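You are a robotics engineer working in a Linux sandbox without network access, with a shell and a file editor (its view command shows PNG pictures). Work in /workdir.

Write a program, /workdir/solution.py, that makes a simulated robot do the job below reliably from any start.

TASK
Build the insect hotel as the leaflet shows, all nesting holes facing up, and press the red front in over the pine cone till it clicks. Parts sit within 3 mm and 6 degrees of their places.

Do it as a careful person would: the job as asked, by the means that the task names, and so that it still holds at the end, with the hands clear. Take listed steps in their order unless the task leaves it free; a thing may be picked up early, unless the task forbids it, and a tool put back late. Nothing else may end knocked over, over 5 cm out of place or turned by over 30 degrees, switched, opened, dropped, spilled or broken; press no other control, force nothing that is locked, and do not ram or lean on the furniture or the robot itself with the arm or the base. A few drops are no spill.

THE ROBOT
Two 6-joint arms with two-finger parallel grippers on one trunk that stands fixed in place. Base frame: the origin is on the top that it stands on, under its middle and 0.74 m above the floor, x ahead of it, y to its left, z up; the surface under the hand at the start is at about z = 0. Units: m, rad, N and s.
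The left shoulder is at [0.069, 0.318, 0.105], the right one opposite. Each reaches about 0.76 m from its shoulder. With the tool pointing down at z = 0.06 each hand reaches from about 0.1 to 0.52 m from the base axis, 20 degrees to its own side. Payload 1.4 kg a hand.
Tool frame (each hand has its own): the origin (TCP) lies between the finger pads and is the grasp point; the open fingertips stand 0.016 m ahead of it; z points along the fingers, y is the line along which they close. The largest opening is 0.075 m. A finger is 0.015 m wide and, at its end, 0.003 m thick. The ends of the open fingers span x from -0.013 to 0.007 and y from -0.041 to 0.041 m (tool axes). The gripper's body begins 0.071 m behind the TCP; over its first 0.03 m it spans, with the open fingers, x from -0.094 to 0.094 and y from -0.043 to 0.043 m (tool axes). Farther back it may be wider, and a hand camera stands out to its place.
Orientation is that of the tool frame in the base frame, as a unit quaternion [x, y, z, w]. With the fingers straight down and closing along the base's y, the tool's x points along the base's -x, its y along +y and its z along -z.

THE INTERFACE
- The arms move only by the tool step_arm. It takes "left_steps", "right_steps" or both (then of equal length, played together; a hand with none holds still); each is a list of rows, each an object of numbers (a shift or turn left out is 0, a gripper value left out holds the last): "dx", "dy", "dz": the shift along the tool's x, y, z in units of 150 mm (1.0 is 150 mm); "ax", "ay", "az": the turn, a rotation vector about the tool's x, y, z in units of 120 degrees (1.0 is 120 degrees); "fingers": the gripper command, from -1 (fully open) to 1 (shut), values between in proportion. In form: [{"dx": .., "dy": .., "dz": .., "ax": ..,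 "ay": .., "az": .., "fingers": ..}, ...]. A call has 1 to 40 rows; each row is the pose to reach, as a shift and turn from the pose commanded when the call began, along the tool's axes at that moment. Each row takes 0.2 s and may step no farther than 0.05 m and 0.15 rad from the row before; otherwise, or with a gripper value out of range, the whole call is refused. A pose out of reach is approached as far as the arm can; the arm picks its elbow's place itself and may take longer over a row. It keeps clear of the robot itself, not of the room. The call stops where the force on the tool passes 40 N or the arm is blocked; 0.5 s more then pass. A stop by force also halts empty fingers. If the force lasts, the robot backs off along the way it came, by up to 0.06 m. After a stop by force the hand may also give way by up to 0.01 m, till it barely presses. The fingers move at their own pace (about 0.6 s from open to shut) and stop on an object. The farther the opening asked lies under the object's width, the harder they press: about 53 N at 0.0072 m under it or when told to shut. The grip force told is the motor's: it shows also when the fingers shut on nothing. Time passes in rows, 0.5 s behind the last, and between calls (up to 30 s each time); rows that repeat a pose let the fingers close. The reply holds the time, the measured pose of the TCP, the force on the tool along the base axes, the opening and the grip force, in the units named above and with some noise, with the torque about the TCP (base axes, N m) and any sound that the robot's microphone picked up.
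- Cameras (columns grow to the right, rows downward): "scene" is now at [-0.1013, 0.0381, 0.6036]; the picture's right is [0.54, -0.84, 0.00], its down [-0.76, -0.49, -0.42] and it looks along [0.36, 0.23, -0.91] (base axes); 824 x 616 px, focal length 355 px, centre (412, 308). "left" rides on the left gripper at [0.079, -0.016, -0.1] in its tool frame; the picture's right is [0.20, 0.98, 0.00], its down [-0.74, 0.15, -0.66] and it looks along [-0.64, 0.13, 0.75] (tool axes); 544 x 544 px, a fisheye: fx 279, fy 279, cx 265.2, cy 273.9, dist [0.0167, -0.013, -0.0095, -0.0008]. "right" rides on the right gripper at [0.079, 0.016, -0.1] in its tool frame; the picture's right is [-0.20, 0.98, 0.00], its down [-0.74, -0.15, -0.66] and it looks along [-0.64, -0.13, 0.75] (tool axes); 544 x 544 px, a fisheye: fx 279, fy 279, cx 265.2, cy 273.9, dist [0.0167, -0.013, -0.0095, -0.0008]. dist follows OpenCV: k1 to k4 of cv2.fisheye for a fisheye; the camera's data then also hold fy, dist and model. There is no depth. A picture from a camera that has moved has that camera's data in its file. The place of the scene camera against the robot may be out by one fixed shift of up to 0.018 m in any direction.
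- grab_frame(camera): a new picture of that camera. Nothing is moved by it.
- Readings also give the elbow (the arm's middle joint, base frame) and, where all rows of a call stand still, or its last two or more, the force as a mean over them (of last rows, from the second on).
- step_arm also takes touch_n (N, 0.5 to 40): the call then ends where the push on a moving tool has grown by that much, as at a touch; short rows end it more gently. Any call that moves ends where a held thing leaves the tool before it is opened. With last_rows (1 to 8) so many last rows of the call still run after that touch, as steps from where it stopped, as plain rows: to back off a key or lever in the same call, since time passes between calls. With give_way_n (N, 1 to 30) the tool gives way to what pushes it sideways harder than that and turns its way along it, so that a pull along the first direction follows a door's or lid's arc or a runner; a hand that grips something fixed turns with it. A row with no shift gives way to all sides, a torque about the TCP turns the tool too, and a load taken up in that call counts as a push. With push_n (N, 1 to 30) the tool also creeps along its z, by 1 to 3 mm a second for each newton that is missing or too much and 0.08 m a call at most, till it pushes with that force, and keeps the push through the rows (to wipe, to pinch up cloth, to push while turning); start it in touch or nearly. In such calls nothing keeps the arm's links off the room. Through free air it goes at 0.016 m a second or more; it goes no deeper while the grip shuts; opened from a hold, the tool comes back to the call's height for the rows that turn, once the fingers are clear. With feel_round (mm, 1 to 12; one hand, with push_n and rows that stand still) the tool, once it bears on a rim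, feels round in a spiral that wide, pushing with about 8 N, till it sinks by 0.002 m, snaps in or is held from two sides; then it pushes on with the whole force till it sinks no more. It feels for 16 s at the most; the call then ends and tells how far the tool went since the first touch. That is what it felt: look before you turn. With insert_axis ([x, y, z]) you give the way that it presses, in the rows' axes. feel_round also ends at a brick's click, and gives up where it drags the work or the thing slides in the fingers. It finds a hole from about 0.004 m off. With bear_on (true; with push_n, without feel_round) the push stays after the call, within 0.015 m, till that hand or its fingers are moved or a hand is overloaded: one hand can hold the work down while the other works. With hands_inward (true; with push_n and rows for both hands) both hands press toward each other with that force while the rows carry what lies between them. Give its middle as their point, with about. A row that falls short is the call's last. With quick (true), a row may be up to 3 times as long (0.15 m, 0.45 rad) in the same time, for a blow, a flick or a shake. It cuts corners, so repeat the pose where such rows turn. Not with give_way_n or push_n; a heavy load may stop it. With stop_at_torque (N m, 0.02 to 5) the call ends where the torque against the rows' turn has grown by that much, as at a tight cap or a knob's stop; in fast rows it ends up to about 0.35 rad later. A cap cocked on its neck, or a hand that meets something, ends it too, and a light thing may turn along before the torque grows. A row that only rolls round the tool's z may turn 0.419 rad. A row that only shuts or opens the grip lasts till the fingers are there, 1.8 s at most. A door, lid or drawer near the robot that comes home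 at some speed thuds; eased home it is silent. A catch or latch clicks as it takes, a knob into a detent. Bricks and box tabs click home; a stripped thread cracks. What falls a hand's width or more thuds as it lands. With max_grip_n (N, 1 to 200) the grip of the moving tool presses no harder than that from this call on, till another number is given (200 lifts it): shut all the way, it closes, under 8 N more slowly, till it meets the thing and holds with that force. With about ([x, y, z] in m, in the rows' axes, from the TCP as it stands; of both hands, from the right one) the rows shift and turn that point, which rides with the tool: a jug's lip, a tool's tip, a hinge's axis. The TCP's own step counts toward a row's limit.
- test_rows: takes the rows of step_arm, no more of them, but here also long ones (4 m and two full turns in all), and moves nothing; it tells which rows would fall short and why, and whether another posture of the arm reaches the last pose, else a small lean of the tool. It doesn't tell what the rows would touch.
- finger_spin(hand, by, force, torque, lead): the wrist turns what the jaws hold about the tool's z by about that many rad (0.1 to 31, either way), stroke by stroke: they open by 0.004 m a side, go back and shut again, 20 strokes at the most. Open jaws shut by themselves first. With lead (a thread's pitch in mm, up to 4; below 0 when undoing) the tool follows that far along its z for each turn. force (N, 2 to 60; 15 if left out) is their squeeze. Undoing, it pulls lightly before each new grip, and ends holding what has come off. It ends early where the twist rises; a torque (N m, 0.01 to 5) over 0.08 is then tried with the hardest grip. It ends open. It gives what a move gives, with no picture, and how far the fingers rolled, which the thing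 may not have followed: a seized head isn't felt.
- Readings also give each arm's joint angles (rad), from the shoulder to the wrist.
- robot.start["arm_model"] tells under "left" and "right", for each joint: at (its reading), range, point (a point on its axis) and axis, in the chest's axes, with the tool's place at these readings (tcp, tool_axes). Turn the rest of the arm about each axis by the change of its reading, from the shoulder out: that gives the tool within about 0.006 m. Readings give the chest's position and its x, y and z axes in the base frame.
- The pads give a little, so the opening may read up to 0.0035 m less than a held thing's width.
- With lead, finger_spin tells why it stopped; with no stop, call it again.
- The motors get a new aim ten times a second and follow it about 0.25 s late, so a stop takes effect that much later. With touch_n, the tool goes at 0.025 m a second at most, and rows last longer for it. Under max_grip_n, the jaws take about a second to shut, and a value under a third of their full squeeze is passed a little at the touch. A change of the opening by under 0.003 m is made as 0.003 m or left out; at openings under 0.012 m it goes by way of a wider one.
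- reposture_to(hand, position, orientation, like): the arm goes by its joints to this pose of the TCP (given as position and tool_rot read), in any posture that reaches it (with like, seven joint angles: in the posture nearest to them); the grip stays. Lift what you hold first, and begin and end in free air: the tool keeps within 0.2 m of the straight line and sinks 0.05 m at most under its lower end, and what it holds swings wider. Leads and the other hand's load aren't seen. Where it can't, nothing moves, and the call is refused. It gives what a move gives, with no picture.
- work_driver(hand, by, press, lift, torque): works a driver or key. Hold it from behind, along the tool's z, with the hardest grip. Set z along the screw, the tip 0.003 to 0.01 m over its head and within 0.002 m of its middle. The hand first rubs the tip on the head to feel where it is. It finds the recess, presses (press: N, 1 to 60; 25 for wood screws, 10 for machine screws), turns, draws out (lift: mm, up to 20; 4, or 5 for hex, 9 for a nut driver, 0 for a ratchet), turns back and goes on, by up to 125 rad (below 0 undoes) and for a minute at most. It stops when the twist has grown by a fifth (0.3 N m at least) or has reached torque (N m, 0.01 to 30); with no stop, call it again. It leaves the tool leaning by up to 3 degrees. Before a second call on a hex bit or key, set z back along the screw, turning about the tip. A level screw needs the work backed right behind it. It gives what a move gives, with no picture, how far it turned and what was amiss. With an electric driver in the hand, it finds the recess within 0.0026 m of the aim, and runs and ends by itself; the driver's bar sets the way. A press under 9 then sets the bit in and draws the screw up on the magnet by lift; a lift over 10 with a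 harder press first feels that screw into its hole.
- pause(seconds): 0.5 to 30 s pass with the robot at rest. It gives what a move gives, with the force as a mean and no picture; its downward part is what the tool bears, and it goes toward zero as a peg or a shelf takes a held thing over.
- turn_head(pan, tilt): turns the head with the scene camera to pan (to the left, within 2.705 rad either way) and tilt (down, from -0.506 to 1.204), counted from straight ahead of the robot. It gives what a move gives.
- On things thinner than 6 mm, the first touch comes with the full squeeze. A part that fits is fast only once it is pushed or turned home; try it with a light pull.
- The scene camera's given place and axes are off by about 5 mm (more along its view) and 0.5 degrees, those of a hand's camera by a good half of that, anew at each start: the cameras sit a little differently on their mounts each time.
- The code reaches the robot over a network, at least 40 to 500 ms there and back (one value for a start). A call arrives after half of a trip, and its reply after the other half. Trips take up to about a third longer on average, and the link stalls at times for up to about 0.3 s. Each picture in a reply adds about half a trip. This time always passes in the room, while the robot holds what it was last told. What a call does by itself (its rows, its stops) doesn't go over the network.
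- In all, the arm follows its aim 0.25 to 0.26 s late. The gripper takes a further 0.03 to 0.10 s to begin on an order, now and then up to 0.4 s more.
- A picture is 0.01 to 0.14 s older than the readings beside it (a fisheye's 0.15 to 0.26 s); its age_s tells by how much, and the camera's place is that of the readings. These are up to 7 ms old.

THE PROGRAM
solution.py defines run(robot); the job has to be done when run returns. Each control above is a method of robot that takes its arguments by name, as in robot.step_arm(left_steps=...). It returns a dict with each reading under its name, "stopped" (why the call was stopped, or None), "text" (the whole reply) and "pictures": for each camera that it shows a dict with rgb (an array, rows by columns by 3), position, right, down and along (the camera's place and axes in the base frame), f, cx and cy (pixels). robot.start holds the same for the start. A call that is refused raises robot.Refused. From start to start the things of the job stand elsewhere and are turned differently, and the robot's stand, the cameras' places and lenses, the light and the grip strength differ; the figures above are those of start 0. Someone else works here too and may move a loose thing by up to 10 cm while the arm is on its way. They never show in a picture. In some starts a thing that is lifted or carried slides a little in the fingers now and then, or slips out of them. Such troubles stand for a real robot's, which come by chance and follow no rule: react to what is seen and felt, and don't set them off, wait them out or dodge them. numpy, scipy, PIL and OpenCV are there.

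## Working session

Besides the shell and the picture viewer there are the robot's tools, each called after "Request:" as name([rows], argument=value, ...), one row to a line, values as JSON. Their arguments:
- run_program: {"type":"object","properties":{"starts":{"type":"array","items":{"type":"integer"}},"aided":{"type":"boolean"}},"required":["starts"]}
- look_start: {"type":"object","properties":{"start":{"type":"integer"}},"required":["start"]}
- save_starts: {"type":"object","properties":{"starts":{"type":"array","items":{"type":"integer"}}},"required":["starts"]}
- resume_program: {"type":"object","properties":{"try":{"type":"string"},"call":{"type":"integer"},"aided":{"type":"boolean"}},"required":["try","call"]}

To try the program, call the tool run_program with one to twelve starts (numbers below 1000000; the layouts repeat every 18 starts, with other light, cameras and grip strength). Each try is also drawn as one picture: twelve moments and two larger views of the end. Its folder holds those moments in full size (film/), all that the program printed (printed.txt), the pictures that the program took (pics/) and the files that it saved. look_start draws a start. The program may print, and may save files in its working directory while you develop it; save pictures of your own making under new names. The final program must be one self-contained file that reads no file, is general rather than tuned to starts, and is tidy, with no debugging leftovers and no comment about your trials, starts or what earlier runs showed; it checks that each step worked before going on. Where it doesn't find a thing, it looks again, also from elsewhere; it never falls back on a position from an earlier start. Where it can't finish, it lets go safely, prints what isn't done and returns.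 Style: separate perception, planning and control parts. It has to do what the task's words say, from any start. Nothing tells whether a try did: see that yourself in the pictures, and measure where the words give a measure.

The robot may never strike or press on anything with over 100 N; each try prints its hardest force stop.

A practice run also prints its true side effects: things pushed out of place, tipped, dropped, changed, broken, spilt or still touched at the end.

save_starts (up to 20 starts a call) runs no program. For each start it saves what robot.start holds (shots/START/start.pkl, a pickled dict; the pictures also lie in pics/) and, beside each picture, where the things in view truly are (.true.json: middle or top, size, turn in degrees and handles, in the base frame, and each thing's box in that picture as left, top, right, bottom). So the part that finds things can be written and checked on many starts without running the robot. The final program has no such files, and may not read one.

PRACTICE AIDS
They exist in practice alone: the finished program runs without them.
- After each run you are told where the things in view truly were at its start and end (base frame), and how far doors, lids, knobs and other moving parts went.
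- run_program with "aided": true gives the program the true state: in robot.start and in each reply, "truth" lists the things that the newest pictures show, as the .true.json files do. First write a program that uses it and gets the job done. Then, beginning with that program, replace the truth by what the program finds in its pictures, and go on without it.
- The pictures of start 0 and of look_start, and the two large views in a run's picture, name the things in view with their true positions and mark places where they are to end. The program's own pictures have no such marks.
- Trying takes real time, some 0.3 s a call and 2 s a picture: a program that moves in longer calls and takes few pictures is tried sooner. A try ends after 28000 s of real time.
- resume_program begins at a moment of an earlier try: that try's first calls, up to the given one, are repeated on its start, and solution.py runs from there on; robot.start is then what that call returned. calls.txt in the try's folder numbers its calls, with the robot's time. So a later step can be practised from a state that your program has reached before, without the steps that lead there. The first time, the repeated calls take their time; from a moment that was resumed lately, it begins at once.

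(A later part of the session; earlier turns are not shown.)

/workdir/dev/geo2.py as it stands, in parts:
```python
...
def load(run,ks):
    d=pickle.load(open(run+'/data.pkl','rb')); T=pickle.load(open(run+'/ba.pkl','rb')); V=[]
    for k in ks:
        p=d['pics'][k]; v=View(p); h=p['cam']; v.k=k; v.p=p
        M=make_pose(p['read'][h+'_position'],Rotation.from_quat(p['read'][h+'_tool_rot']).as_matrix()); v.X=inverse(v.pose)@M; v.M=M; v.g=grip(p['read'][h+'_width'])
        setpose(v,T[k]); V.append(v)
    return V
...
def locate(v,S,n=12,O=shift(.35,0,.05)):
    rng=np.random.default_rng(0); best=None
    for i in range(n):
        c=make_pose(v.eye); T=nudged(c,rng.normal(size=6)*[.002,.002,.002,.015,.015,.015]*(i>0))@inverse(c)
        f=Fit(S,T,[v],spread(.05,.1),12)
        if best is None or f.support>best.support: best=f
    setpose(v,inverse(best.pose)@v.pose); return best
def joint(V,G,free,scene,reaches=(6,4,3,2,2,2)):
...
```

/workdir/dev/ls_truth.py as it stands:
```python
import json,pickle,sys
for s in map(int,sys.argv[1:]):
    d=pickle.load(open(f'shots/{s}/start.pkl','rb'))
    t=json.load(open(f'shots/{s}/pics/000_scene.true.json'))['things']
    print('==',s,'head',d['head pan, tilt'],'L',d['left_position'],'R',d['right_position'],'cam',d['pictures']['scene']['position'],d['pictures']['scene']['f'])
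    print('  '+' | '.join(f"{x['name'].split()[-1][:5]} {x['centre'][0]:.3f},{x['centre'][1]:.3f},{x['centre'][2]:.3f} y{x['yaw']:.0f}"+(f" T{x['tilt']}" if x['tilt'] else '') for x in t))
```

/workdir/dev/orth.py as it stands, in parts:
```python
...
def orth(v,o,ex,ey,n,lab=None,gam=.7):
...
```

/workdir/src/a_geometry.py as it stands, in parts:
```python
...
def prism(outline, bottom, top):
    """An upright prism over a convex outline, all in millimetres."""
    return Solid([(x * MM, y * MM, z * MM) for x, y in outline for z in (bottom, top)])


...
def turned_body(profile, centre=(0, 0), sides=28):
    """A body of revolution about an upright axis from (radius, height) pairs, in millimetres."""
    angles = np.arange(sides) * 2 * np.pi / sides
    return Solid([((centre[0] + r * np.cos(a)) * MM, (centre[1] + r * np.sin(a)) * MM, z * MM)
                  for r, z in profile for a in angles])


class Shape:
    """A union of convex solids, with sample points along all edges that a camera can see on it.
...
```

```bash
cd /workdir && cat dev/base.py dev/kin.py dev/e3.py dev/geo.py dev/geo2.py dev/cal0.py dev/cal1.py dev/cal2.py dev/orth.py dev/pp.py dev/truecam.py
```

```text
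import numpy as np, time, pickle
def tool(p,yaw=0,pitch=0,roll=0):
    return T_of(p,rv([0,0,np.radians(yaw)])@rv([0,-np.radians(pitch),0])@rv([0,0,np.radians(roll)])@DOWN)
def rtool(h,p,pitch=0,roll=0):
    return tool(p,np.degrees(np.arctan2(p[1]-BASE[h][1],p[0]-.06)),pitch,roll)
def say(*a): print(*a,file=open('log.txt','a'))
class Bot:
    def __init__(s,robot):
        s.r=robot; s.last=robot.start; s.log=[]; s.pics=[]
        s.cmd={h:s.read(h) for h in('left','right')}
    def read(s,h):
        return T_of(s.last[h+'_position'],Rot.from_quat(s.last[h+'_tool_rot']).as_matrix())
    def call(s,name,**k):
        t=time.time()
        r=getattr(s.r,name)(**k)
        if 'left_position' in r: s.last=r
        s.log.append((name,k,{a:b for a,b in r.items() if a!='pictures'},{h:s.cmd[h].copy() for h in s.cmd},time.time()-t))
        return r
    def row(s,h,T,fingers=None):
        D=np.linalg.inv(s.cmd[h])@T; d=D[:3,3]; a=Rot.from_matrix(D[:3,:3]).as_rotvec()
        r=dict(zip(('dx','dy','dz','ax','ay','az'),map(float,list(d/.15)+list(a/np.radians(120)))))
        if fingers is not None: r['fingers']=fingers
        return r
    def move(s,h,T,step=0.04,fingers=None,joint=False,hold=0,**k):
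        A=s.cmd[h]; D=np.linalg.inv(A)@T; d=D[:3,3]; a=Rot.from_matrix(D[:3,:3]).as_rotvec()
        n=int(max(1,np.ceil(np.linalg.norm(d)/step),np.ceil(np.linalg.norm(a)/.12)))
        if margin(h,T)<0.01: print('UNREACHABLE',T[:3,3],ik(h,T)); return
        P=[A@T_of(d*i/n,rv(a*i/n)) for i in range(1,n+1)]
        if joint or min(margin(h,X) for X in P)<0.005:
            q0=ik(h,A); q1=ik(h,T); n=min(39,max(int(n*1.5)+1,int(abs(q1-q0).max()/.1))); P=[fk(h,q0+(q1-q0)*i/n) for i in range(1,n+1)]
        rows=[s.row(h,X,fingers) for X in P+[T]*hold]; s.cmd[h]=T.copy()
        r=s.call('step_arm',**{h+'_steps':rows},**k); s.rep(h,r); return r
    def repo(s,h,T,**k):
        old=s.cmd[h]; s.cmd[h]=T.copy()
        try:
            r=s.call('reposture_to',hand=h,position=list(map(float,T[:3,3])),orientation=list(map(float,Rot.from_matrix(T[:3,:3]).as_quat())),**k)
        except s.r.Refused as e:
            s.cmd[h]=old; print('refused',e); return None
        s.rep(h,r); return r
    def rep(s,h,r):
        M=s.read(h); C=s.cmd[h]
        say(f"{len(s.log)} t={r['time']} {h[0]}",C[:3,3].round(3),'err',((M[:3,3]-C[:3,3])*1e3).round(1),np.degrees(Rot.from_matrix(M[:3,:3]@C[:3,:3].T).as_rotvec()).round(1),'dq',((ik(h,M)-ik(h,C))*1e3).round().astype(int),'F',r[h+'_wrist_force'],'w',r[h+'_width'],r['stopped'] or '',[v for k,v in r.items() if 'reach' in k or 'sound' in k] or '')
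    def pic(s,cam,tag=''):
        r=s.call('grab_frame',camera=cam); p=dict(r['pictures'][cam]); p['cam']=cam; p['tag']=tag; p['n']=len(s.log)
        p['read']={a:b for a,b in s.last.items() if a not in('pictures','text','truth')}; p['truth']=r.get('truth')
        s.pics.append(p); return p
    def save(s):
        pickle.dump({'log':s.log,'pics':s.pics,'start':{a:b for a,b in s.r.start.items() if a!='pictures'}},open('data.pkl','wb'))
def run(robot):
    b=Bot(robot)
    try: main(b)
    finally: b.save()
import numpy as np
from scipy.spatial.transform import Rotation as Rot
def T_of(p,R):
    T=np.eye(4); T[:3,:3]=R; T[:3,3]=p; return T
def rv(v): return Rot.from_rotvec(v).as_matrix()
DOWN=np.diag([-1.,1,-1])
LIM=np.array([[-2.58309, 3.01942], [-1.53589, 2.05949], [0.03491, 3.05433], [-1.53589, 1.53589], [0.03491, 3.10669], [-2.05949, 2.05949]])
ZERO=np.array([0,0,1,1,1,0])*np.pi/2
SIGN={'left':np.array([-1,1,1,1,-1,-1.]),'right':np.ones(6)}
BASE={'left':np.array([.06,.3,.105]),'right':np.array([.06,-.3,.105])}
def fk(h,q):
    a=(np.asarray(q)-ZERO)*SIGN[h]
    R=rv([0,0,a[0]]); p=BASE[h]+R@[.02,0,0]
    R=R@rv([0,a[1],0]); p=p+R@[0,0,.264]
    R=R@rv([0,a[2],0]); p=p+R@[.245,0,.06]
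    R=R@rv([0,a[3],0]); p=p+R@[0,0,-.074]
    R=R@rv([-a[4],0,0])@rv([0,0,-a[5]])@DOWN
    return T_of(p+R@[.044,0,.1663],R)
def ik(h,T):
    R=T[:3,:3]; w=T[:3,3]-R@[.044,0,.1663]-BASE[h]
    a1=np.arctan2(w[1],w[0]); M=rv([0,0,-a1])@R@DOWN
    th=np.arctan2(M[0,2],M[2,2]); a5=np.arcsin(M[1,2]); a6=-np.arctan2(M[1,0],M[1,1])
    x=np.hypot(w[0],w[1])-.02+.074*np.sin(th); z=w[2]+.074*np.cos(th)
    L1=.264;L2=np.hypot(.245,.06); d=np.hypot(x,z)
    c=(d*d-L1*L1-L2*L2)/(2*L1*L2)
    if abs(c)>1: return None
    e=np.arccos(c); a2=np.arctan2(x,z)-np.arctan2(L2*np.sin(e),L1+L2*np.cos(e)); a3=e-np.arctan2(.245,.06)
    return np.array([a1,a2,a3,th-a2-a3,a5,a6])*SIGN[h]+ZERO
def margin(h,T):
    q=ik(h,T)
    return -1 if q is None else min((q-LIM[:,0]).min(),(LIM[:,1]-q).min())
def main(b):
    rng=np.random.default_rng(1)
    oy=[t for t in b.r.start['truth'] if t['name']=='short divider'][0]['centre'][1]+.145
    for h,sg in(('left',1),('right',-1)):
        T=b.cmd[h]; p=T[:3,3]+[0,0,.1]; b.move(h,rtool(h,p,30))
        b.move(h,tool([.15,.55*sg,.25],70*sg,45),joint=True)
    b.call('turn_head',pan=0,tilt=1.0); b.pic('scene')
    for h,sg in(('left',1),('right',-1)):
        b.move(h,rtool(h,[.3,oy+.1*sg,.22],30),joint=True); n=0
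        while n<22:
            p=np.array([.33,oy+.02,.17])+rng.uniform(-1,1,3)*[.1,.12,.04]
            T=rtool(h,p,rng.uniform(0,40),rng.uniform(-100,100)); T[:3,:3]=rv(np.r_[rng.uniform(-.4,.4,2),0])@T[:3,:3]
            if margin(h,T)<.08: continue
            c=T[:3,:3]@[.079,0,-.1]+p; a=T[:3,:3]@[-.25,0,.97]; d=np.array([.32,oy+.02,.06])-c
            if c[2]<.17 or a@d/np.linalg.norm(d)<.93: continue
            b.move(h,T,joint=True,hold=1); b.pic(h); n+=1
        b.move(h,rtool(h,[.3,oy+.1*sg,.22],30),joint=True); b.move(h,tool([.15,.55*sg,.25],70*sg,45),joint=True)
import pickle,sys
exec(open('/workdir/src/a_geometry.py').read()); exec(open('/workdir/src/c1_view.py').read())
np.set_printoptions(precision=2,suppress=True,linewidth=200)
G=dict(ix=55.5,iy=79.5,gd=3.8,wall=8,top=74,floor=20,gw=5,rt=15,dm=10,db=13,dd=6,dc=64.5,ly=38,lx=117,lz=68,apex=158.6)
def hotel(ix,iy,gd,wall,top,floor,gw,rt,dm,db,dd,dc,ly,lx,lz,apex):
    ox,oy=ix+gd+wall,iy+gd+wall; S=[prism([(-ox,-oy),(-ox,oy),(ox,oy),(ox,-oy),(apex,0)],12,floor)]
    r2=2**.5
    for s in(1,-1):
        S+=[box((s*(ix+gd),s*ox),(-oy,oy),(12,top)),box((-ox,ox),(s*(iy+gd),s*oy),(12,top))]
        for t in(1,-1): S+=[box((s*ix,s*ox),(t*gw,t*oy),(12,top)),box((t*gw,t*ox),(s*iy,s*oy),(12,top))]
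        P=lambda u,d:(apex-(u+d)/r2,s*(u-d)/r2)
        L=(apex-ox)*r2
        S+=[prism([P(dd,dd),P(rt,rt),P(L-rt,rt),P(L-dd,dd)],12,top),prism([P(0,0),P(dd,dd),P(dc-db,dd),P(dc-dm,0)],12,top),prism([P(L,0),P(L-dd,dd),P(dc+db,dd),P(dc+dm,0)],12,top)]
        ia=apex-rt*r2
        S+=[prism([(ox,s*ly),(ox,s*(ia-ox)),(ia-ly,s*ly)],12,lz)]
    S+=[prism([(lx,ia-lx),(lx,lx-ia),(ia,0)],12,lz),prism([(apex,0),(apex+6.4,6.4),(apex+6.4,-6.4),(apex+12.8,0)],12,91)]
    return Shape(S)
def draw(v,items,sc=2,crop=None):
    im=cv2.resize(v.rgb,None,fx=sc,fy=sc,interpolation=cv2.INTER_CUBIC)
    for it in items:
        for u in v.outline(*it)[2]: cv2.circle(im,tuple((((u+.5)*sc-.5)*16).round().astype(int)),12,(0,255,255) if it is items[0] else (255,0,255),-1,cv2.LINE_AA,4)
    return im[...,::-1]
def finger(w,s):
    h=w/2/MM
    return [Solid(np.array([(x,s*(h+y),z) for z,xs,t in sec for x in xs for y in(0,t)])*MM) for sec in([(16,(7,-7),2),(-8,(7,-34),7)],[(-8,(7,-34),7),(-43,(7,-90),22),(-66,(7,-97),23)])]
def grip(w): return Shape(finger(w,1)+finger(w,-1)+[box((-97,7),(-43,43),(-90,-55)),box((-75,-13),(-30,30),(-200,-60))])
if __name__=='__main__':
    d=pickle.load(open('runs/004_start17/data.pkl','rb')); T=pickle.load(open('runs/004_start17/ba.pkl','rb')); P=d['pics']
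    V=[]
    for p,t in zip(P,T):
        v=View(p); h=p['cam']
        if h!='scene':
            M=make_pose(p['read'][h+'_position'],Rotation.from_quat(p['read'][h+'_tool_rot']).as_matrix()); v.blockers=[(grip(p['read'][h+'_width']),t@inverse(v.pose)@M,5*MM)]
        v.pose=t; V.append(v)
    H=hotel(**G); print(len(H.points))
    H0=shift(.296,.0245,.083)@turn(0,1.5*DEG)@shift(z=-.074)
    ks=[0,5,6,7,8,9,10,15,16,17]
    f=Fit(H,H0,[V[k] for k in ks],spread(.02,.1),12); print(f.support,f.count,difference(f.pose,np.eye(4))*[1e3,1e3,1e3,57,57,57])
    ims=[]
    for k in ks:
        g=Fit(H,f.pose,[V[k]],spread(.02,.1),6); print(k,'%.2f'%g.support,g.count,difference(g.pose,f.pose)*[1e3,1e3,1e3,57,57,57])
        if k in(5,9,10,15): ims.append(draw(V[k],[(H,g.pose)],2)[:600,:900])
    cv2.imwrite('view/a.png',np.vstack([np.hstack(ims[:2]),np.hstack(ims[2:])])); pickle.dump(f.pose,open('dev/H17.pkl','wb'))
import sys,os; sys.path.insert(0,'/workdir/dev')
from geo import *
from scipy.spatial import cKDTree
G=dict(hx=295,hy=20,ix=55.5,iy=79.5,gd=3.8,wall=8,top=72,floor=20,gw=5,rt=15,dm=10,db=13,dd=6,dc=73,dz=26,ly=38,lx=125,lz=66,apex=158.6,pw=6.4,pz=91,
 bt=9,by=-270,bl=73,bh=91,sl=58.5,ll=82.5,dt=4.5,dh=64,nw=5,nz=38,mx0=205,mx1=500,my0=-385,my1=420)
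if os.path.exists('dev/G.pkl'): G.update(pickle.load(open('dev/G.pkl','rb')))
def moved(S,T): return [Solid(apply(T,s.corners)) for s in S]
def scene(g):
    globals().update({k+'_':v for k,v in g.items()})
    ox,oy=ix_+gd_+wall_,iy_+gd_+wall_; S=[prism([(-ox,-oy),(-ox,oy),(ox,oy),(ox,-oy),(apex_,0)],12,floor_)]
    r2=2**.5; Z=(floor_,top_)
    for s in(1,-1):
        S+=[box((s*(ix_+gd_),s*ox),(-oy,oy),Z),box((-ix_-gd_,ix_+gd_),(s*(iy_+gd_),s*oy),Z)]
        for t in(1,-1): S+=[box((s*ix_,s*(ox-1)),(t*gw_,t*(oy-1)),Z),box((t*gw_,t*(ox-1)),(s*iy_,s*(oy-1)),Z)]
        P=lambda u,d:(apex_-(u+d)/r2,s*(u-d)/r2)
        L=(apex_-ox)*r2
        S+=[prism([P(dd_,dd_),P(rt_,rt_),P(L-rt_,rt_),P(L-dd_,dd_)],*Z),prism([P(0,0),P(dd_,dd_),P(dc_-db_,dd_),P(dc_-dm_,0)],*Z),prism([P(L,0),P(L-dd_,dd_),P(dc_+db_,dd_),P(dc_+dm_,0)],*Z),prism([P(dc_-db_,dd_),P(dc_-dm_,0),P(dc_+db_,dd_),P(dc_+dm_,0)],floor_,dz_)]
        ia=apex_-rt_*r2
        S+=[prism([(ox,s*ly_),(ox,s*(ia-ox)),(ia-ly_,s*ly_)],13,lz_)]
    S+=[prism([(lx_,ia-lx_),(lx_,lx_-ia),(ia,0)],13,lz_),prism([(apex_,0),(apex_+pw_,pw_),(apex_+pw_,-pw_),(apex_+2*pw_,0)],12,pz_)]
    S=moved(S,shift(hx_*MM,hy_*MM))
    S+=[box((400-sl_,400+sl_),(-145-dt_,-145+dt_),(12,nz_)),box((400-ll_,400+ll_),(-205-dt_,-205+dt_),(nz_,dh_))]
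    for s in(1,-1): S+=[box((400+s*nw_,400+s*sl_),(-145-dt_,-145+dt_),(nz_,dh_)),box((400+s*nw_,400+s*ll_),(-205-dt_,-205+dt_),(12,nz_))]
    for y in(by_,by_-65): S+=[box((400-bl_,400+bl_),(y-bt_/2,y+bt_/2),(12,bh_))]
    S+=[box((mx0_,mx1_),(my0_,my1_),(0,12))]
    return Shape(S)
def load(run,ks):
    d=pickle.load(open(run+'/data.pkl','rb')); T=pickle.load(open(run+'/ba.pkl','rb')); V=[]
    for k in ks:
        p=d['pics'][k]; v=View(p); h=p['cam']; v.k=k; v.p=p
        M=make_pose(p['read'][h+'_position'],Rotation.from_quat(p['read'][h+'_tool_rot']).as_matrix()); v.X=inverse(v.pose)@M; v.M=M; v.g=grip(p['read'][h+'_width'])
        setpose(v,T[k]); V.append(v)
    return V
def setpose(v,T): v.pose=T; v.blockers=[(v.g,T@v.X,5*MM)]
def locate(v,S,n=12,O=shift(.35,0,.05)):
    rng=np.random.default_rng(0); best=None
    for i in range(n):
        c=make_pose(v.eye); T=nudged(c,rng.normal(size=6)*[.002,.002,.002,.015,.015,.015]*(i>0))@inverse(c)
        f=Fit(S,T,[v],spread(.05,.1),12)
        if best is None or f.support>best.support: best=f
    setpose(v,inverse(best.pose)@v.pose); return best
def joint(V,G,free,scene,reaches=(6,4,3,2,2,2)):
    for reach in reaches:
        S=scene(G); D=[]
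        for k in free:
            S2=scene({**G,k:G[k]+1e-3}); key=lambda s:np.c_[s.points,abs(s.tangents)*1e-3]; i=cKDTree(key(S2)).query(key(S))[1]; d=(S2.points[i]-S.points)/1e-3; d[np.linalg.norm(d,axis=1)>.01]=0; D.append(d)
        D=np.stack(D,-1); n=len(free); A=np.eye(n)*.1; b=np.zeros(n)
        for v in V:
            f=Fit(S,np.eye(4),[v],spread(.05,.1),reach); setpose(v,inverse(f.pose)@v.pose); v.sup=f.support
            m=EdgeMatches(v,S,np.eye(4),reach); r,w,J=m.residuals(np.eye(4),reach*.5); K=np.einsum('ni,nik->nk',m.pull,D[m.chosen])
            Hc=np.linalg.inv((J.T*w)@J+np.eye(6)); B=(K.T*w)@J; A+=(K.T*w)@K-B@Hc@B.T; b+=(K.T*w)@r-B@Hc@((J.T*w)@r)
        x=np.linalg.solve(A,b)
        for k,e in zip(free,x): G[k]+=e
    print(np.array([v.sup for v in V])); print(' '.join('%s=%.2f(%.2f)'%(k,G[k],s) for k,s in zip(free,np.sqrt(np.diag(np.linalg.inv(A))))))
if __name__=='__main__':
    V=load('runs/004_start17',[0,1,5,6,7,8,9,10,11,15,16,17,18,19,20,21,22,23,24,25])
    H=pickle.load(open('dev/H17.pkl','rb')); S=scene(G)
    for v in V: setpose(v,shift(.295,.02)@inverse(H)@v.pose); locate(v,S)
    joint(V,G,[k for k in G if k not in('floor',)],scene)
    S=scene(G)
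    for v in V: locate(v,S,6)
    joint(V,G,[k for k in G if k not in('floor',)],scene)
    pickle.dump(G,open('dev/G.pkl','wb')); pickle.dump({v.k:v.pose for v in V},open('runs/004_start17/poses.pkl','wb'))
import sys; sys.path.insert(0,'dev')
from geo2 import *
import time
def hotel_shape():
    g=dict(G,hx=0,hy=0,ix=55,iy=79,gd=4,wall=8,top=72,gw=5,rt=14.2,dm=10,db=13.5,dd=7,dc=74.2,dz=20.01,ly=40,lx=126,lz=66,apex=158.1,pw=6.4,pz=91.5)
    return Shape(scene(g).solids[:25])
H=hotel_shape()
if __name__=='__main__':
  for run,oy in(('runs/006_start3',0),('runs/006_start8',.1)):
    d=pickle.load(open(run+'/data.pkl','rb')); out=[]; t0=time.time(); H0=shift(.295,.02+oy)
    for p in d['pics']:
        h=p['cam']
        if h=='scene': continue
        v=View(p); M=make_pose(p['read'][h+'_position'],Rotation.from_quat(p['read'][h+'_tool_rot']).as_matrix()); v.blockers=[(grip(.075),M,7*MM)]
        c=M[:3,3]-H0[:3,3]; A=np.eye(6); A[:3,3:]=np.cross(np.eye(3),c).T
        f=search(H,H0,[v],A.T@spread(.006,.04)@A)
        out.append(dict(h=h,C=v.pose,M=M,T=H0@inverse(f.pose)@v.pose,sup=f.support,n=f.count,info=f.information,H=f.pose,q=p['read'][h+'_joint angles']))
    print(np.array([o['sup'] for o in out]),time.time()-t0); pickle.dump((d['start'],out),open(run+'/cal.pkl','wb'))
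import sys; sys.path.insert(0,'dev')
from geo import *
from scipy.optimize import least_squares
def torque(K,a):
    sh,el,pi,wr,to=K.frames(a)
    pts=np.array([(sh[:3,3]+el[:3,3])/2,(el[:3,3]+pi[:3,3])/2,wr[:3,3],apply(to,[-.044,0,-.09])]); m=np.array([1.24,.85,.85,.6])
    out=[0]
    for o,ax,k in((sh,sh[:3,1],0),(el,el[:3,1],1),(pi,pi[:3,1],2),(wr,-wr[:3,0],3)):
        out.append((np.cross(pts[k:]-o[:3,3],[0,0,-9.81])@ax)@m[k:])
    return np.array(out+[0])
for run,oy in(('runs/006_start3',0),('runs/006_start8',.1)):
    st,out=pickle.load(open(run+'/cal.pkl','rb')); H0=shift(.295,.02+oy)
    for h in HANDS:
        K=Kinematics(h,st); O=[o for o in out if o['h']==h]; A=np.array([K.angles(o['M']) for o in O]); dirs=np.sign(np.diff(np.vstack([A[:1]*0,A]),axis=0)); TQ=np.array([torque(K,a) for a in A])
        ok=[i for i,o in enumerate(O) if o['sup']>.55 and i>0]
        Xs=np.array([difference(inverse(o['M'])@o['C'],inverse(O[0]['M'])@O[0]['C']) for o in O]); print(run,h,len(ok),'X scatter',Xs.std(0)*1e3)
        for name,mask in(('off',[1,0,0,0,0]),('off+cam',[1,1,0,0,0]),('+flex',[1,1,1,0,0]),('+flex+sign',[1,1,1,1,0]),('+flex+dir',[1,1,1,0,1]),('all',[1,1,1,1,1])):
            sig=(np.array([[.05]*6,[.003]*3+[.005]*3,[.02]*6,[.01]*6,[.01]*6])*np.array(mask)[:,None])
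            def pred(x,i):
                x=x.reshape(5,6)*sig; o=O[i]; M=K.tool(A[i]+x[0]+x[2]*TQ[i]+x[3]*np.tanh(TQ[i]/.05)+x[4]*dirs[i]); return M@nudged(inverse(o['M'])@o['C'],x[1])
            def res(x):
                r=[x*.5]
                for i in ok:
                    o=O[i]; e=difference(pred(x,i)@inverse(o['C'])@o['H'],H0); r.append(np.linalg.cholesky(np.linalg.inv(np.linalg.inv(o['info'])+np.diag([2e-4]*3+[1e-3]*3)**2)).T@e)
                return np.concatenate(r)
            s=least_squares(res,np.zeros(30),max_nfev=8); x=s.x.reshape(5,6)*sig
            E=np.array([difference(O[i]['T']@inverse(O[i]['C'])@O[i]['M'],pred(s.x,i)@inverse(O[i]['C'])@O[i]['M']) for i in ok])
            print('  %-11s'%name,'rms',np.sqrt((E**2).mean(0))*1e3,*([x[k]*1e3 for k in range(5) if mask[k]] if name in('all','+flex') else []))
import sys; sys.path.insert(0,'dev')
exec(open('dev/cal1.py').read().split('for run,oy')[0])
def tool2(K,a,g):
    n=lambda i:nudged(np.eye(4),g[i])
    return make_pose(K.base)@n(0)@turn(2,a[0])@shift(.02)@n(1)@turn(1,a[1])@shift(z=.264)@n(2)@turn(1,a[2])@shift(.245,0,.06)@n(3)@turn(1,a[3])@shift(z=-.074)@n(4)@turn(0,-a[4])@n(5)@turn(2,-a[5])@K.DOWN@make_pose(K.TOOL)
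for run,oy in(('runs/006_start3',0),('runs/006_start8',.1)):
    st,out=pickle.load(open(run+'/cal.pkl','rb')); H0=shift(.295,.02+oy)
    for h in HANDS:
        K=Kinematics(h,st); O=[o for o in out if o['h']==h]
        X0=inverse(O[0]['M'])@O[0]['C']; X=nudged(X0,np.mean([difference(inverse(o['M'])@o['C'],X0) for o in O],0)); print(run,h,X[:3,3]*1e3,X[:3,:3].T.ravel().round(4).tolist())
        A=np.array([K.angles(o['C']@inverse(X)) for o in O]); dirs=np.sign(np.diff(np.vstack([A[:1]*0,A]),axis=0)); TQ=np.array([torque(K,a) for a in A])
        ok=range(1,len(O)); L=[np.linalg.cholesky(np.linalg.inv(np.linalg.inv(o['info'])+np.diag([1e-4]*3+[5e-4]*3)**2)).T for o in O]
        for name,mask in(('flex',[]),('dir',[3]),('gain',[4]),('sin1',[5,6]),('sin2',[7,8]),('geo',range(9,15)),('sin1+dir',[3,5,6]),('sin12+dir',[3,5,6,7,8]),('geo+dir',[3,*range(9,15)])):
            m=np.zeros(15); m[[0,1,2,*mask]]=1
            sig=(np.array([[.05]*6,[.003]*3+[.005]*3,[.02]*6,[.01]*6,[.03]*6,[.03]*6,[.03]*6,[.02]*6,[.02]*6]+[[.002]*3+[.01]*3]*6)*m[:,None]); act=sig.ravel()>0
            def full(z): x=np.zeros(90); x[act]=z; return x.reshape(15,6)*sig
            def pred(x,i):
                a=A[i]; return tool2(K,a+x[0]+x[2]*TQ[i]+x[3]*dirs[i]+x[4]*a+x[5]*np.sin(a)+x[6]*np.cos(a)+x[7]*np.sin(2*a)+x[8]*np.cos(2*a),x[9:])@nudged(X,x[1])
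            def res(z):
                x=full(z); return np.concatenate([z]+[L[i]@difference(pred(x,i)@inverse(O[i]['C'])@O[i]['H'],H0) for i in ok])
            z=np.zeros(act.sum())
            for it in range(3):
                r=res(z); J=np.array([(res(z+e*1e-4)-r)/1e-4 for e in np.eye(len(z))]).T; z-=np.linalg.lstsq(J,r)[0]
            x=full(z); E=np.array([difference(O[i]['T']@inverse(X),pred(x,i)@inverse(X)) for i in ok])
            print('  %-11s'%name,'chi2 %5.0f'%(res(z)**2).sum(),'rms',np.sqrt((E**2).mean(0))*1e3)
            if name=='sin12+dir': print((x[[0,1,2,3,5,6,7,8]]*1e3).round(1).tolist())
import sys; sys.path.insert(0,'dev')
from geo2 import *
def orth(v,o,ex,ey,n,lab=None,gam=.7):
    j,i=np.meshgrid(np.arange(n[0]),np.arange(n[1])); X=(np.array(o)+j[...,None]*np.array(ex)+i[...,None]*np.array(ey))*MM
    im=cv2.remap(v.rgb,v.project(X).astype(np.float32),None,cv2.INTER_CUBIC); im=np.ascontiguousarray((255*(im/255.)**gam).astype(np.uint8)[...,::-1])
    a=np.argmax(np.abs(ex)); b=np.argmax(np.abs(ey)); st=int(round(10/abs(ex[a])))
    for q in range(0,n[0],st):
        cv2.putText(im,'%d'%round(o[a]+q*ex[a]),(q-10,n[1]-3),0,.35,(255,255,0))
        for r in range(0,n[1],st): cv2.circle(im,(q,r),1,(255,0,255),-1)
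    for r in range(0,n[1],st): cv2.putText(im,'%d'%round(o[b]+r*ey[b]),(2,r+4),0,.35,(255,255,0))
    return im
if __name__=='__main__':
    PS=pickle.load(open('runs/004_start17/poses.pkl','rb')); V={v.k:v for v in load('runs/004_start17',PS)}
    for k in V: setpose(V[k],PS[k])
    n=(800,400)
    a=orth(V[20],(320,-346.3,80),(.2,0,0),(0,0,-.2),n); b=orth(V[19],(320,-300,70),(.2,0,0),(0,-.2,0),n)
    c=orth(V[24],(320,-140.3,80),(.2,0,0),(0,0,-.2),n); d=orth(V[18],(320,-209.7,80),(.2,0,0),(0,0,-.2),n)
    e=orth(V[20],(320,-339.3,80),(.2,0,0),(0,0,-.2),n); f=orth(V[5],(320,-140.3,80),(.2,0,0),(0,0,-.2),n)
    print([(k,V[k].eye*1e3) for k in(18,19,20,24)])
    cv2.imwrite('view/a.png',np.vstack([np.hstack([a,b]),np.hstack([e,c]),np.hstack([d,f])]))
import sys,pickle,numpy as np,cv2
# pp.py run out cols scale crop(x0,y0,x1,y1|-) gamma idx...
d=pickle.load(open(sys.argv[1]+'/data.pkl','rb')); cols=int(sys.argv[3]); sc=float(sys.argv[4]); ims=[]
for k in sys.argv[7:]:
    im=d['pics'][int(k)]['rgb']
    if sys.argv[5]!='-':
        x0,y0,x1,y1=map(int,sys.argv[5].split(',')); im=im[y0:y1,x0:x1]
    im=cv2.resize((255*(im/255.)**float(sys.argv[6])).astype(np.uint8),None,fx=sc,fy=sc,interpolation=cv2.INTER_CUBIC); cv2.putText(im,k,(2,14),0,.5,(255,255,0)); ims.append(im)
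while len(ims)%cols: ims.append(ims[0]*0)
cv2.imwrite(sys.argv[2],np.vstack([np.hstack(ims[i:i+cols]) for i in range(0,len(ims),cols)])[...,::-1])
import sys; sys.path.insert(0,'/workdir/dev')
from kin import *
import pickle, itertools
from scipy.optimize import least_squares
def camT(p):
    R=np.array([p['right'],p['down'],p['along']]).T; u,_,v=np.linalg.svd(R); return T_of(p['position'],u@v)
def proj(p,T,X):
    c=(X-T[:3,3])@T[:3,:3]
    if p.get('model')=='fisheye':
        r=np.hypot(c[...,0],c[...,1]); th=np.arctan2(r,c[...,2]); k=p['dist']; t2=th*th
        d=th*(1+t2*(k[0]+t2*(k[1]+t2*(k[2]+t2*k[3]))))/np.maximum(r,1e-9)
        return np.stack([p['cx']+p['f']*d*c[...,0],p['cy']+p['fy']*d*c[...,1]],-1)
    return np.stack([p['cx']+p['f']*c[...,0]/c[...,2],p['cy']+p['f']*c[...,1]/c[...,2]],-1)
SG=np.array(list(itertools.product((-.5,.5),repeat=3)))
def upd(T,x): return T_of(T[:3,3]+x[:3],rv(x[3:6])@T[:3,:3])
def truecam(p,truth=None):
    th=[t for t in (truth or p['truth']) if 'box' in t and t.get('tilt',0)==0 and 'centre' in t]
    T0=camT(p); H,W=p['rgb'].shape[:2]
    th=[t for t in th if min(t['box'])>0 and t['box'][2]<W and t['box'][3]<H]
    if len(th)<3: return None,None,len(th)
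    X=np.array([t['centre']+(SG*t['size'])@rv([0,0,np.radians(t['yaw'])]).T for t in th]); B=np.array([t['box'] for t in th])
    def res(x):
        u=proj(p,upd(T0,x),X); return (np.c_[u.min(1),u.max(1)]-B).ravel()
    s=least_squares(res,np.zeros(6),loss='soft_l1',f_scale=1)
    return upd(T0,s.x),np.sqrt(np.mean(s.fun**2)),len(th)
if __name__=='__main__':
    np.set_printoptions(precision=1,suppress=True,linewidth=200)
    d=pickle.load(open(sys.argv[1]+'/data.pkl','rb'))
    for p in d['pics']:
        T,e,n=truecam(p); h=p['cam']
        if T is None: continue
        C=camT(p)
        if h=='scene': print(h,n,'%.2f'%e,(T[:3,3]-C[:3,3])*1e3,np.degrees(Rot.from_matrix(T[:3,:3]@C[:3,:3].T).as_rotvec())); continue
        M=T_of(p['read'][h+'_position'],Rot.from_quat(p['read'][h+'_tool_rot']).as_matrix()); X=np.linalg.inv(M)@C
        Tt=T@np.linalg.inv(X); E=np.linalg.inv(M)@Tt
        print(h[0],p['n'],n,'%.2f'%e,'tcp w',(Tt[:3,3]-M[:3,3])*1e3,'rot w',np.degrees(Rot.from_matrix(Tt[:3,:3]@M[:3,:3].T).as_rotvec()),'| tool',E[:3,3]*1e3,np.degrees(Rot.from_matrix(E[:3,:3]).as_rotvec()),'X',X[:3,3]*1e3)
```

View /workdir/start0/pics/000_scene.png

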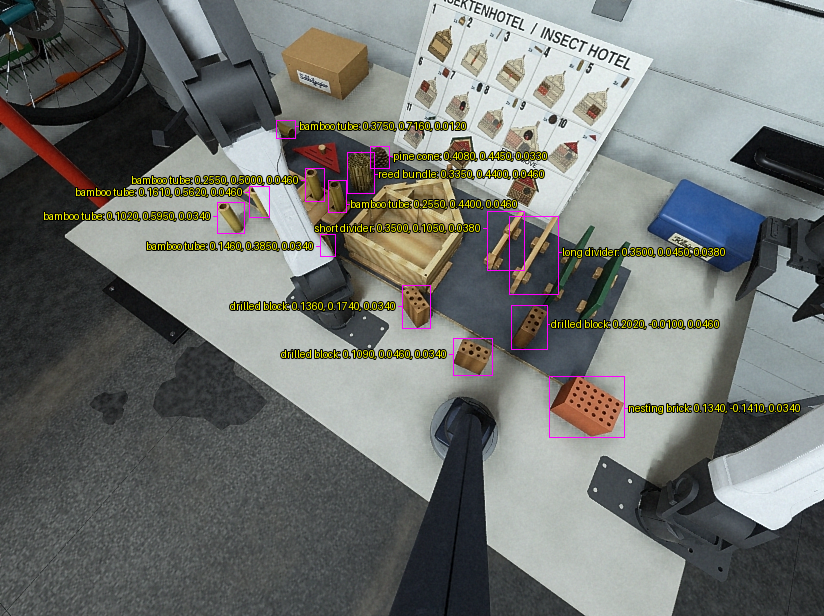

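```bash
cd /workdir
python dev/pp.py runs/005_start5 view/a.png 3 1 - 0.8 0 1 2 3 4 5
```

```text
(no output)
```

View /workdir/view/a.png

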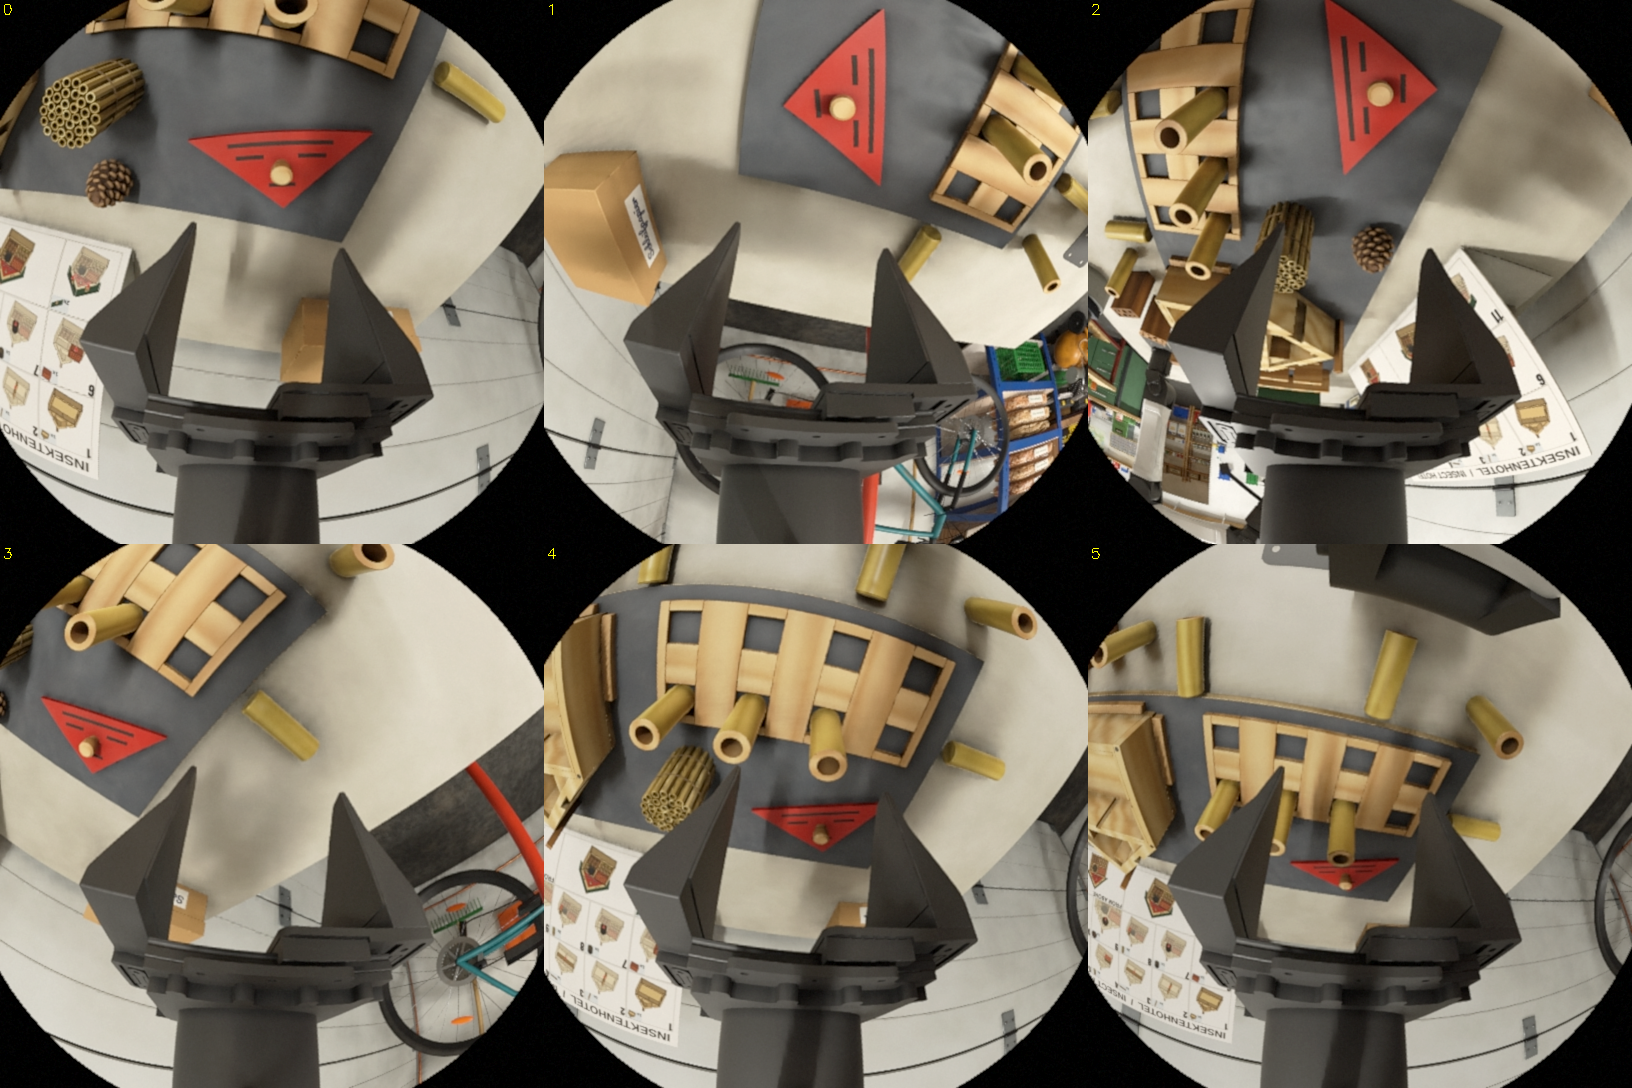

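```bash
cd /workdir && python dev/ls_truth.py 5 && cat > dev/t.py <<'EOF'
import sys; sys.path.insert(0,'dev')
from orth import *
V=load('runs/005_start5',[0,1,2,3,4,5])
d=pickle.load(open('runs/005_start5/data.pkl','rb'))
tr=[t for p in d['pics'] for t in p['truth']]
g=[t for t in tr if t['name']=='gable front'][0]; print(g)
G2=dict(fx=381,fy=320,fh=70,fl=70,ft=6,kx=35,kr=8,kz=24,rx0=215,rx1=325,ry0=170,ry1=390,rz=22,tr=12,tb=7,mx0=210,mx1=505,my1=420)
def sc(g):
    globals().update({k+'_':v for k,v in g.items()})
    S=[prism([(fx_,fy_-fh_),(fx_,fy_+fh_),(fx_+fl_,fy_)],12,12+ft_),turned_body([(kr_,12+ft_),(kr_,12+kz_)],(fx_+kx_,fy_)),box((rx0_,rx1_),(ry0_,ry1_),(12,rz_)),box((mx0_,mx1_),(-380,my1_),(0,12))]
    H=[]
    for y in(190,250,310): S.append(turned_body([(tr_,12),(tr_,80)],(305,y))); H.append((305,y,80,tb_))
    return Shape(S,H)
S=sc(G2)
for v in V: locate(v,S)
joint(V,G2,[k for k in G2 if k not in('fy','mx1','my1')],sc)
S=sc(G2)
for v in V: locate(v,S)
joint(V,G2,[k for k in G2 if k not in('fy','mx1','my1')],sc)
a=orth(V[0],(370,240,18),(0,.2,0),(.2,0,0),(800,450)); b=orth(V[1],(370,240,36),(0,.2,0),(.2,0,0),(800,450))
c=orth(V[4],(200,80,G2['rz']),(0,.4,0),(.4,0,0),(800,450)); e=orth(V[0],(350,150,80),(.2,0,0),(0,.2,0),(800,450))
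cv2.imwrite('view/a.png',np.vstack([np.hstack([a,b]),np.hstack([c,e])]))
EOF
python dev/t.py
```

```text
== 5 head [-0.003, 1.075] L [0.3973, 0.2966, 0.1161] R [0.3972, -0.2966, 0.1211] cam [-8.490e-02 -2.000e-04  6.078e-01] 316.6
  divid 0.400,-0.145,0.038 y0 | divid 0.400,-0.205,0.038 y0 | tube 0.165,0.315,0.012 y-90 T90 | tube 0.150,0.097,0.034 y-106 | tube 0.173,0.153,0.012 y91 T90 | tube 0.301,0.463,0.012 y-179 T90 | tube 0.305,0.310,0.046 y160 | tube 0.305,0.250,0.046 y-150 | tube 0.305,0.190,0.046 y-100 | block 0.166,-0.027,0.034 y60 | block 0.165,-0.207,0.025 y93 T90 | block 0.145,0.044,0.034 y104 | brick 0.243,-0.440,0.025 y11 T90 | bundl 0.375,0.199,0.046 y-172 | cone 0.458,0.195,0.033 y-90 | board 0.400,-0.274,0.052 y0Traceback (most recent call last):
  File "/workdir/dev/t.py", line 6, in <module>
    g=[t for t in tr if t['name']=='gable front'][0]; print(g)
      ~~~~~~~~~~~~~~~~~~~~~~~~~~~~~~~~~~~~~~~~~~~^^^
IndexError: list index out of range
```

View /workdir/view/a.png

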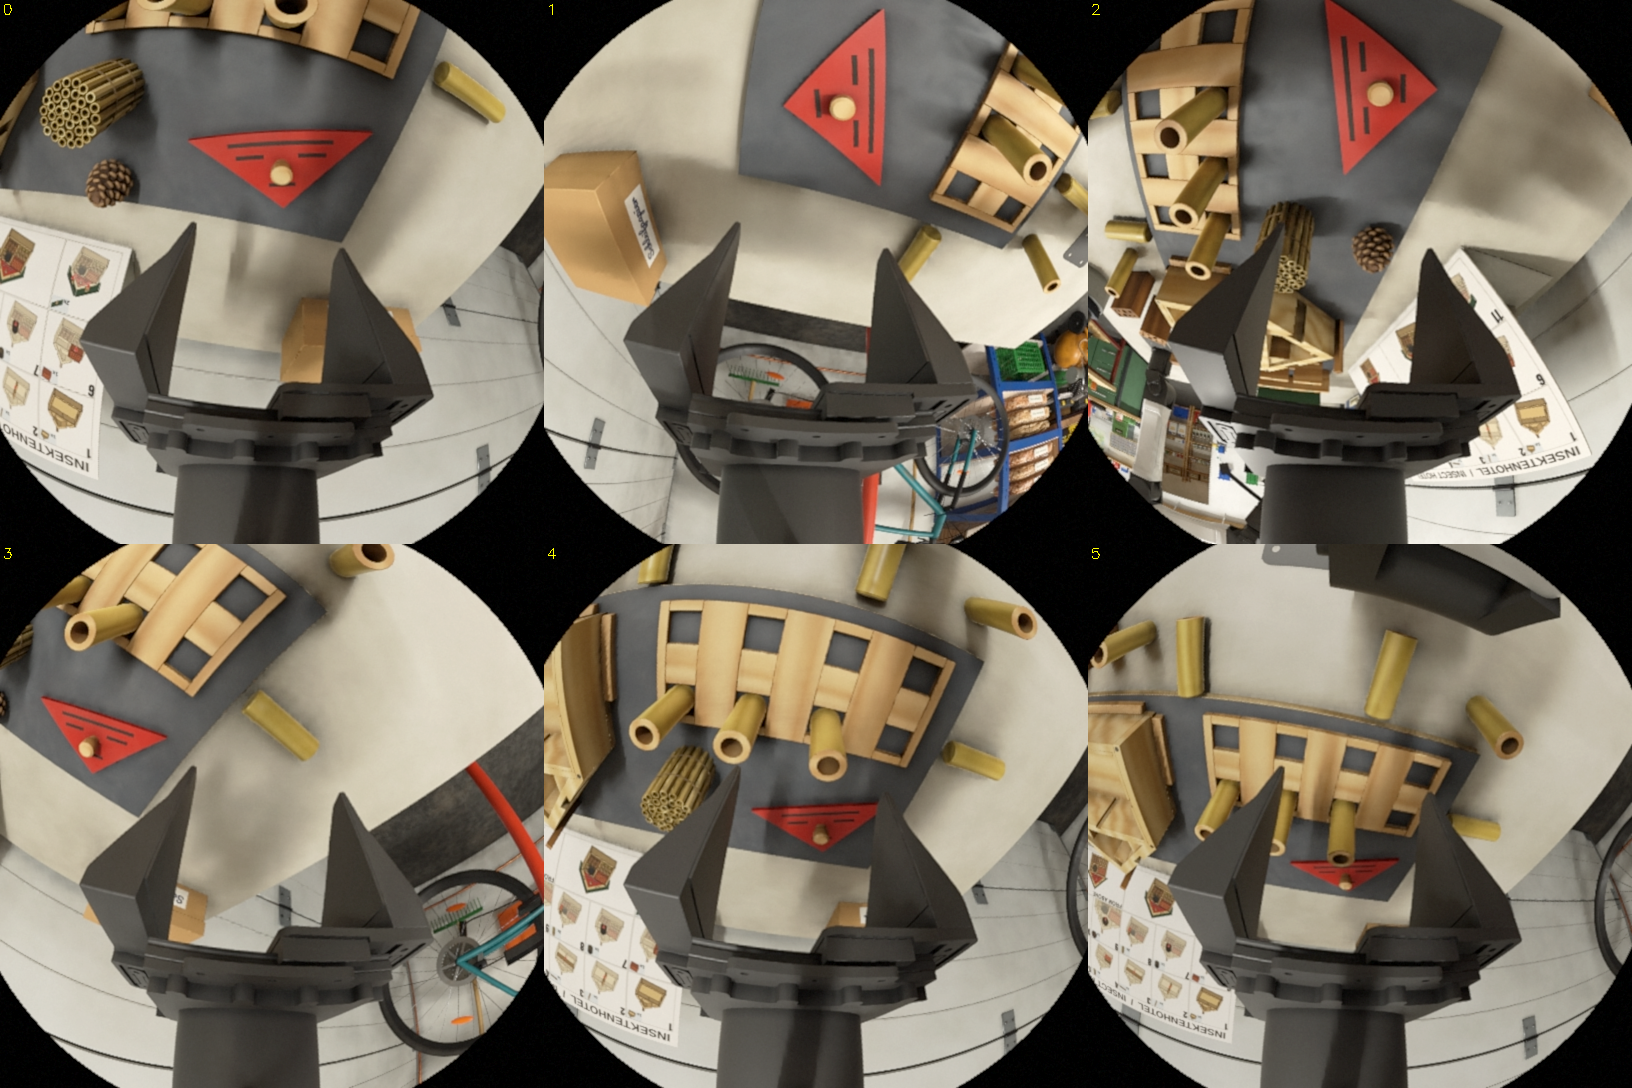

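```bash
cd /workdir && sed -i "s/^g=\[t for t in tr.*/print(set(t['name'] for t in tr))/" dev/t.py && python dev/t.py; grep -h -A14 "gable front" shots/*/pics/*.true.json | tr -d ' \n' | sed 's/"name"/\n/g' | cut -c1-150 | sort | uniq | head
```

```text
{'roof board', 'long divider', 'nesting brick', 'drilled block', 'pine cone', 'reed bundle', 'short divider', 'bamboo tube'}
[0.48 0.37 0.46 0.51 0.57 0.62]
fx=381.66(0.60) fh=68.20(0.71) fl=69.94(0.69) ft=9.11(0.49) kx=35.71(0.61) kr=8.95(0.12) kz=25.09(0.53) rx0=219.85(0.22) rx1=326.21(0.16) ry0=172.60(0.27) ry1=389.20(0.20) rz=23.85(0.23) tr=11.89(0.05) tb=7.21(0.11) mx0=212.83(0.17)
[0.51 0.37 0.53 0.54 0.59 0.62]
fx=382.65(0.49) fh=65.38(0.69) fl=69.78(0.67) ft=10.37(0.52) kx=35.26(0.51) kr=8.96(0.14) kz=25.47(0.53) rx0=220.51(0.22) rx1=326.70(0.14) ry0=171.79(0.26) ry1=389.34(0.18) rz=23.63(0.22) tr=11.88(0.05) tb=7.08(0.10) mx0=213.29(0.16)
```

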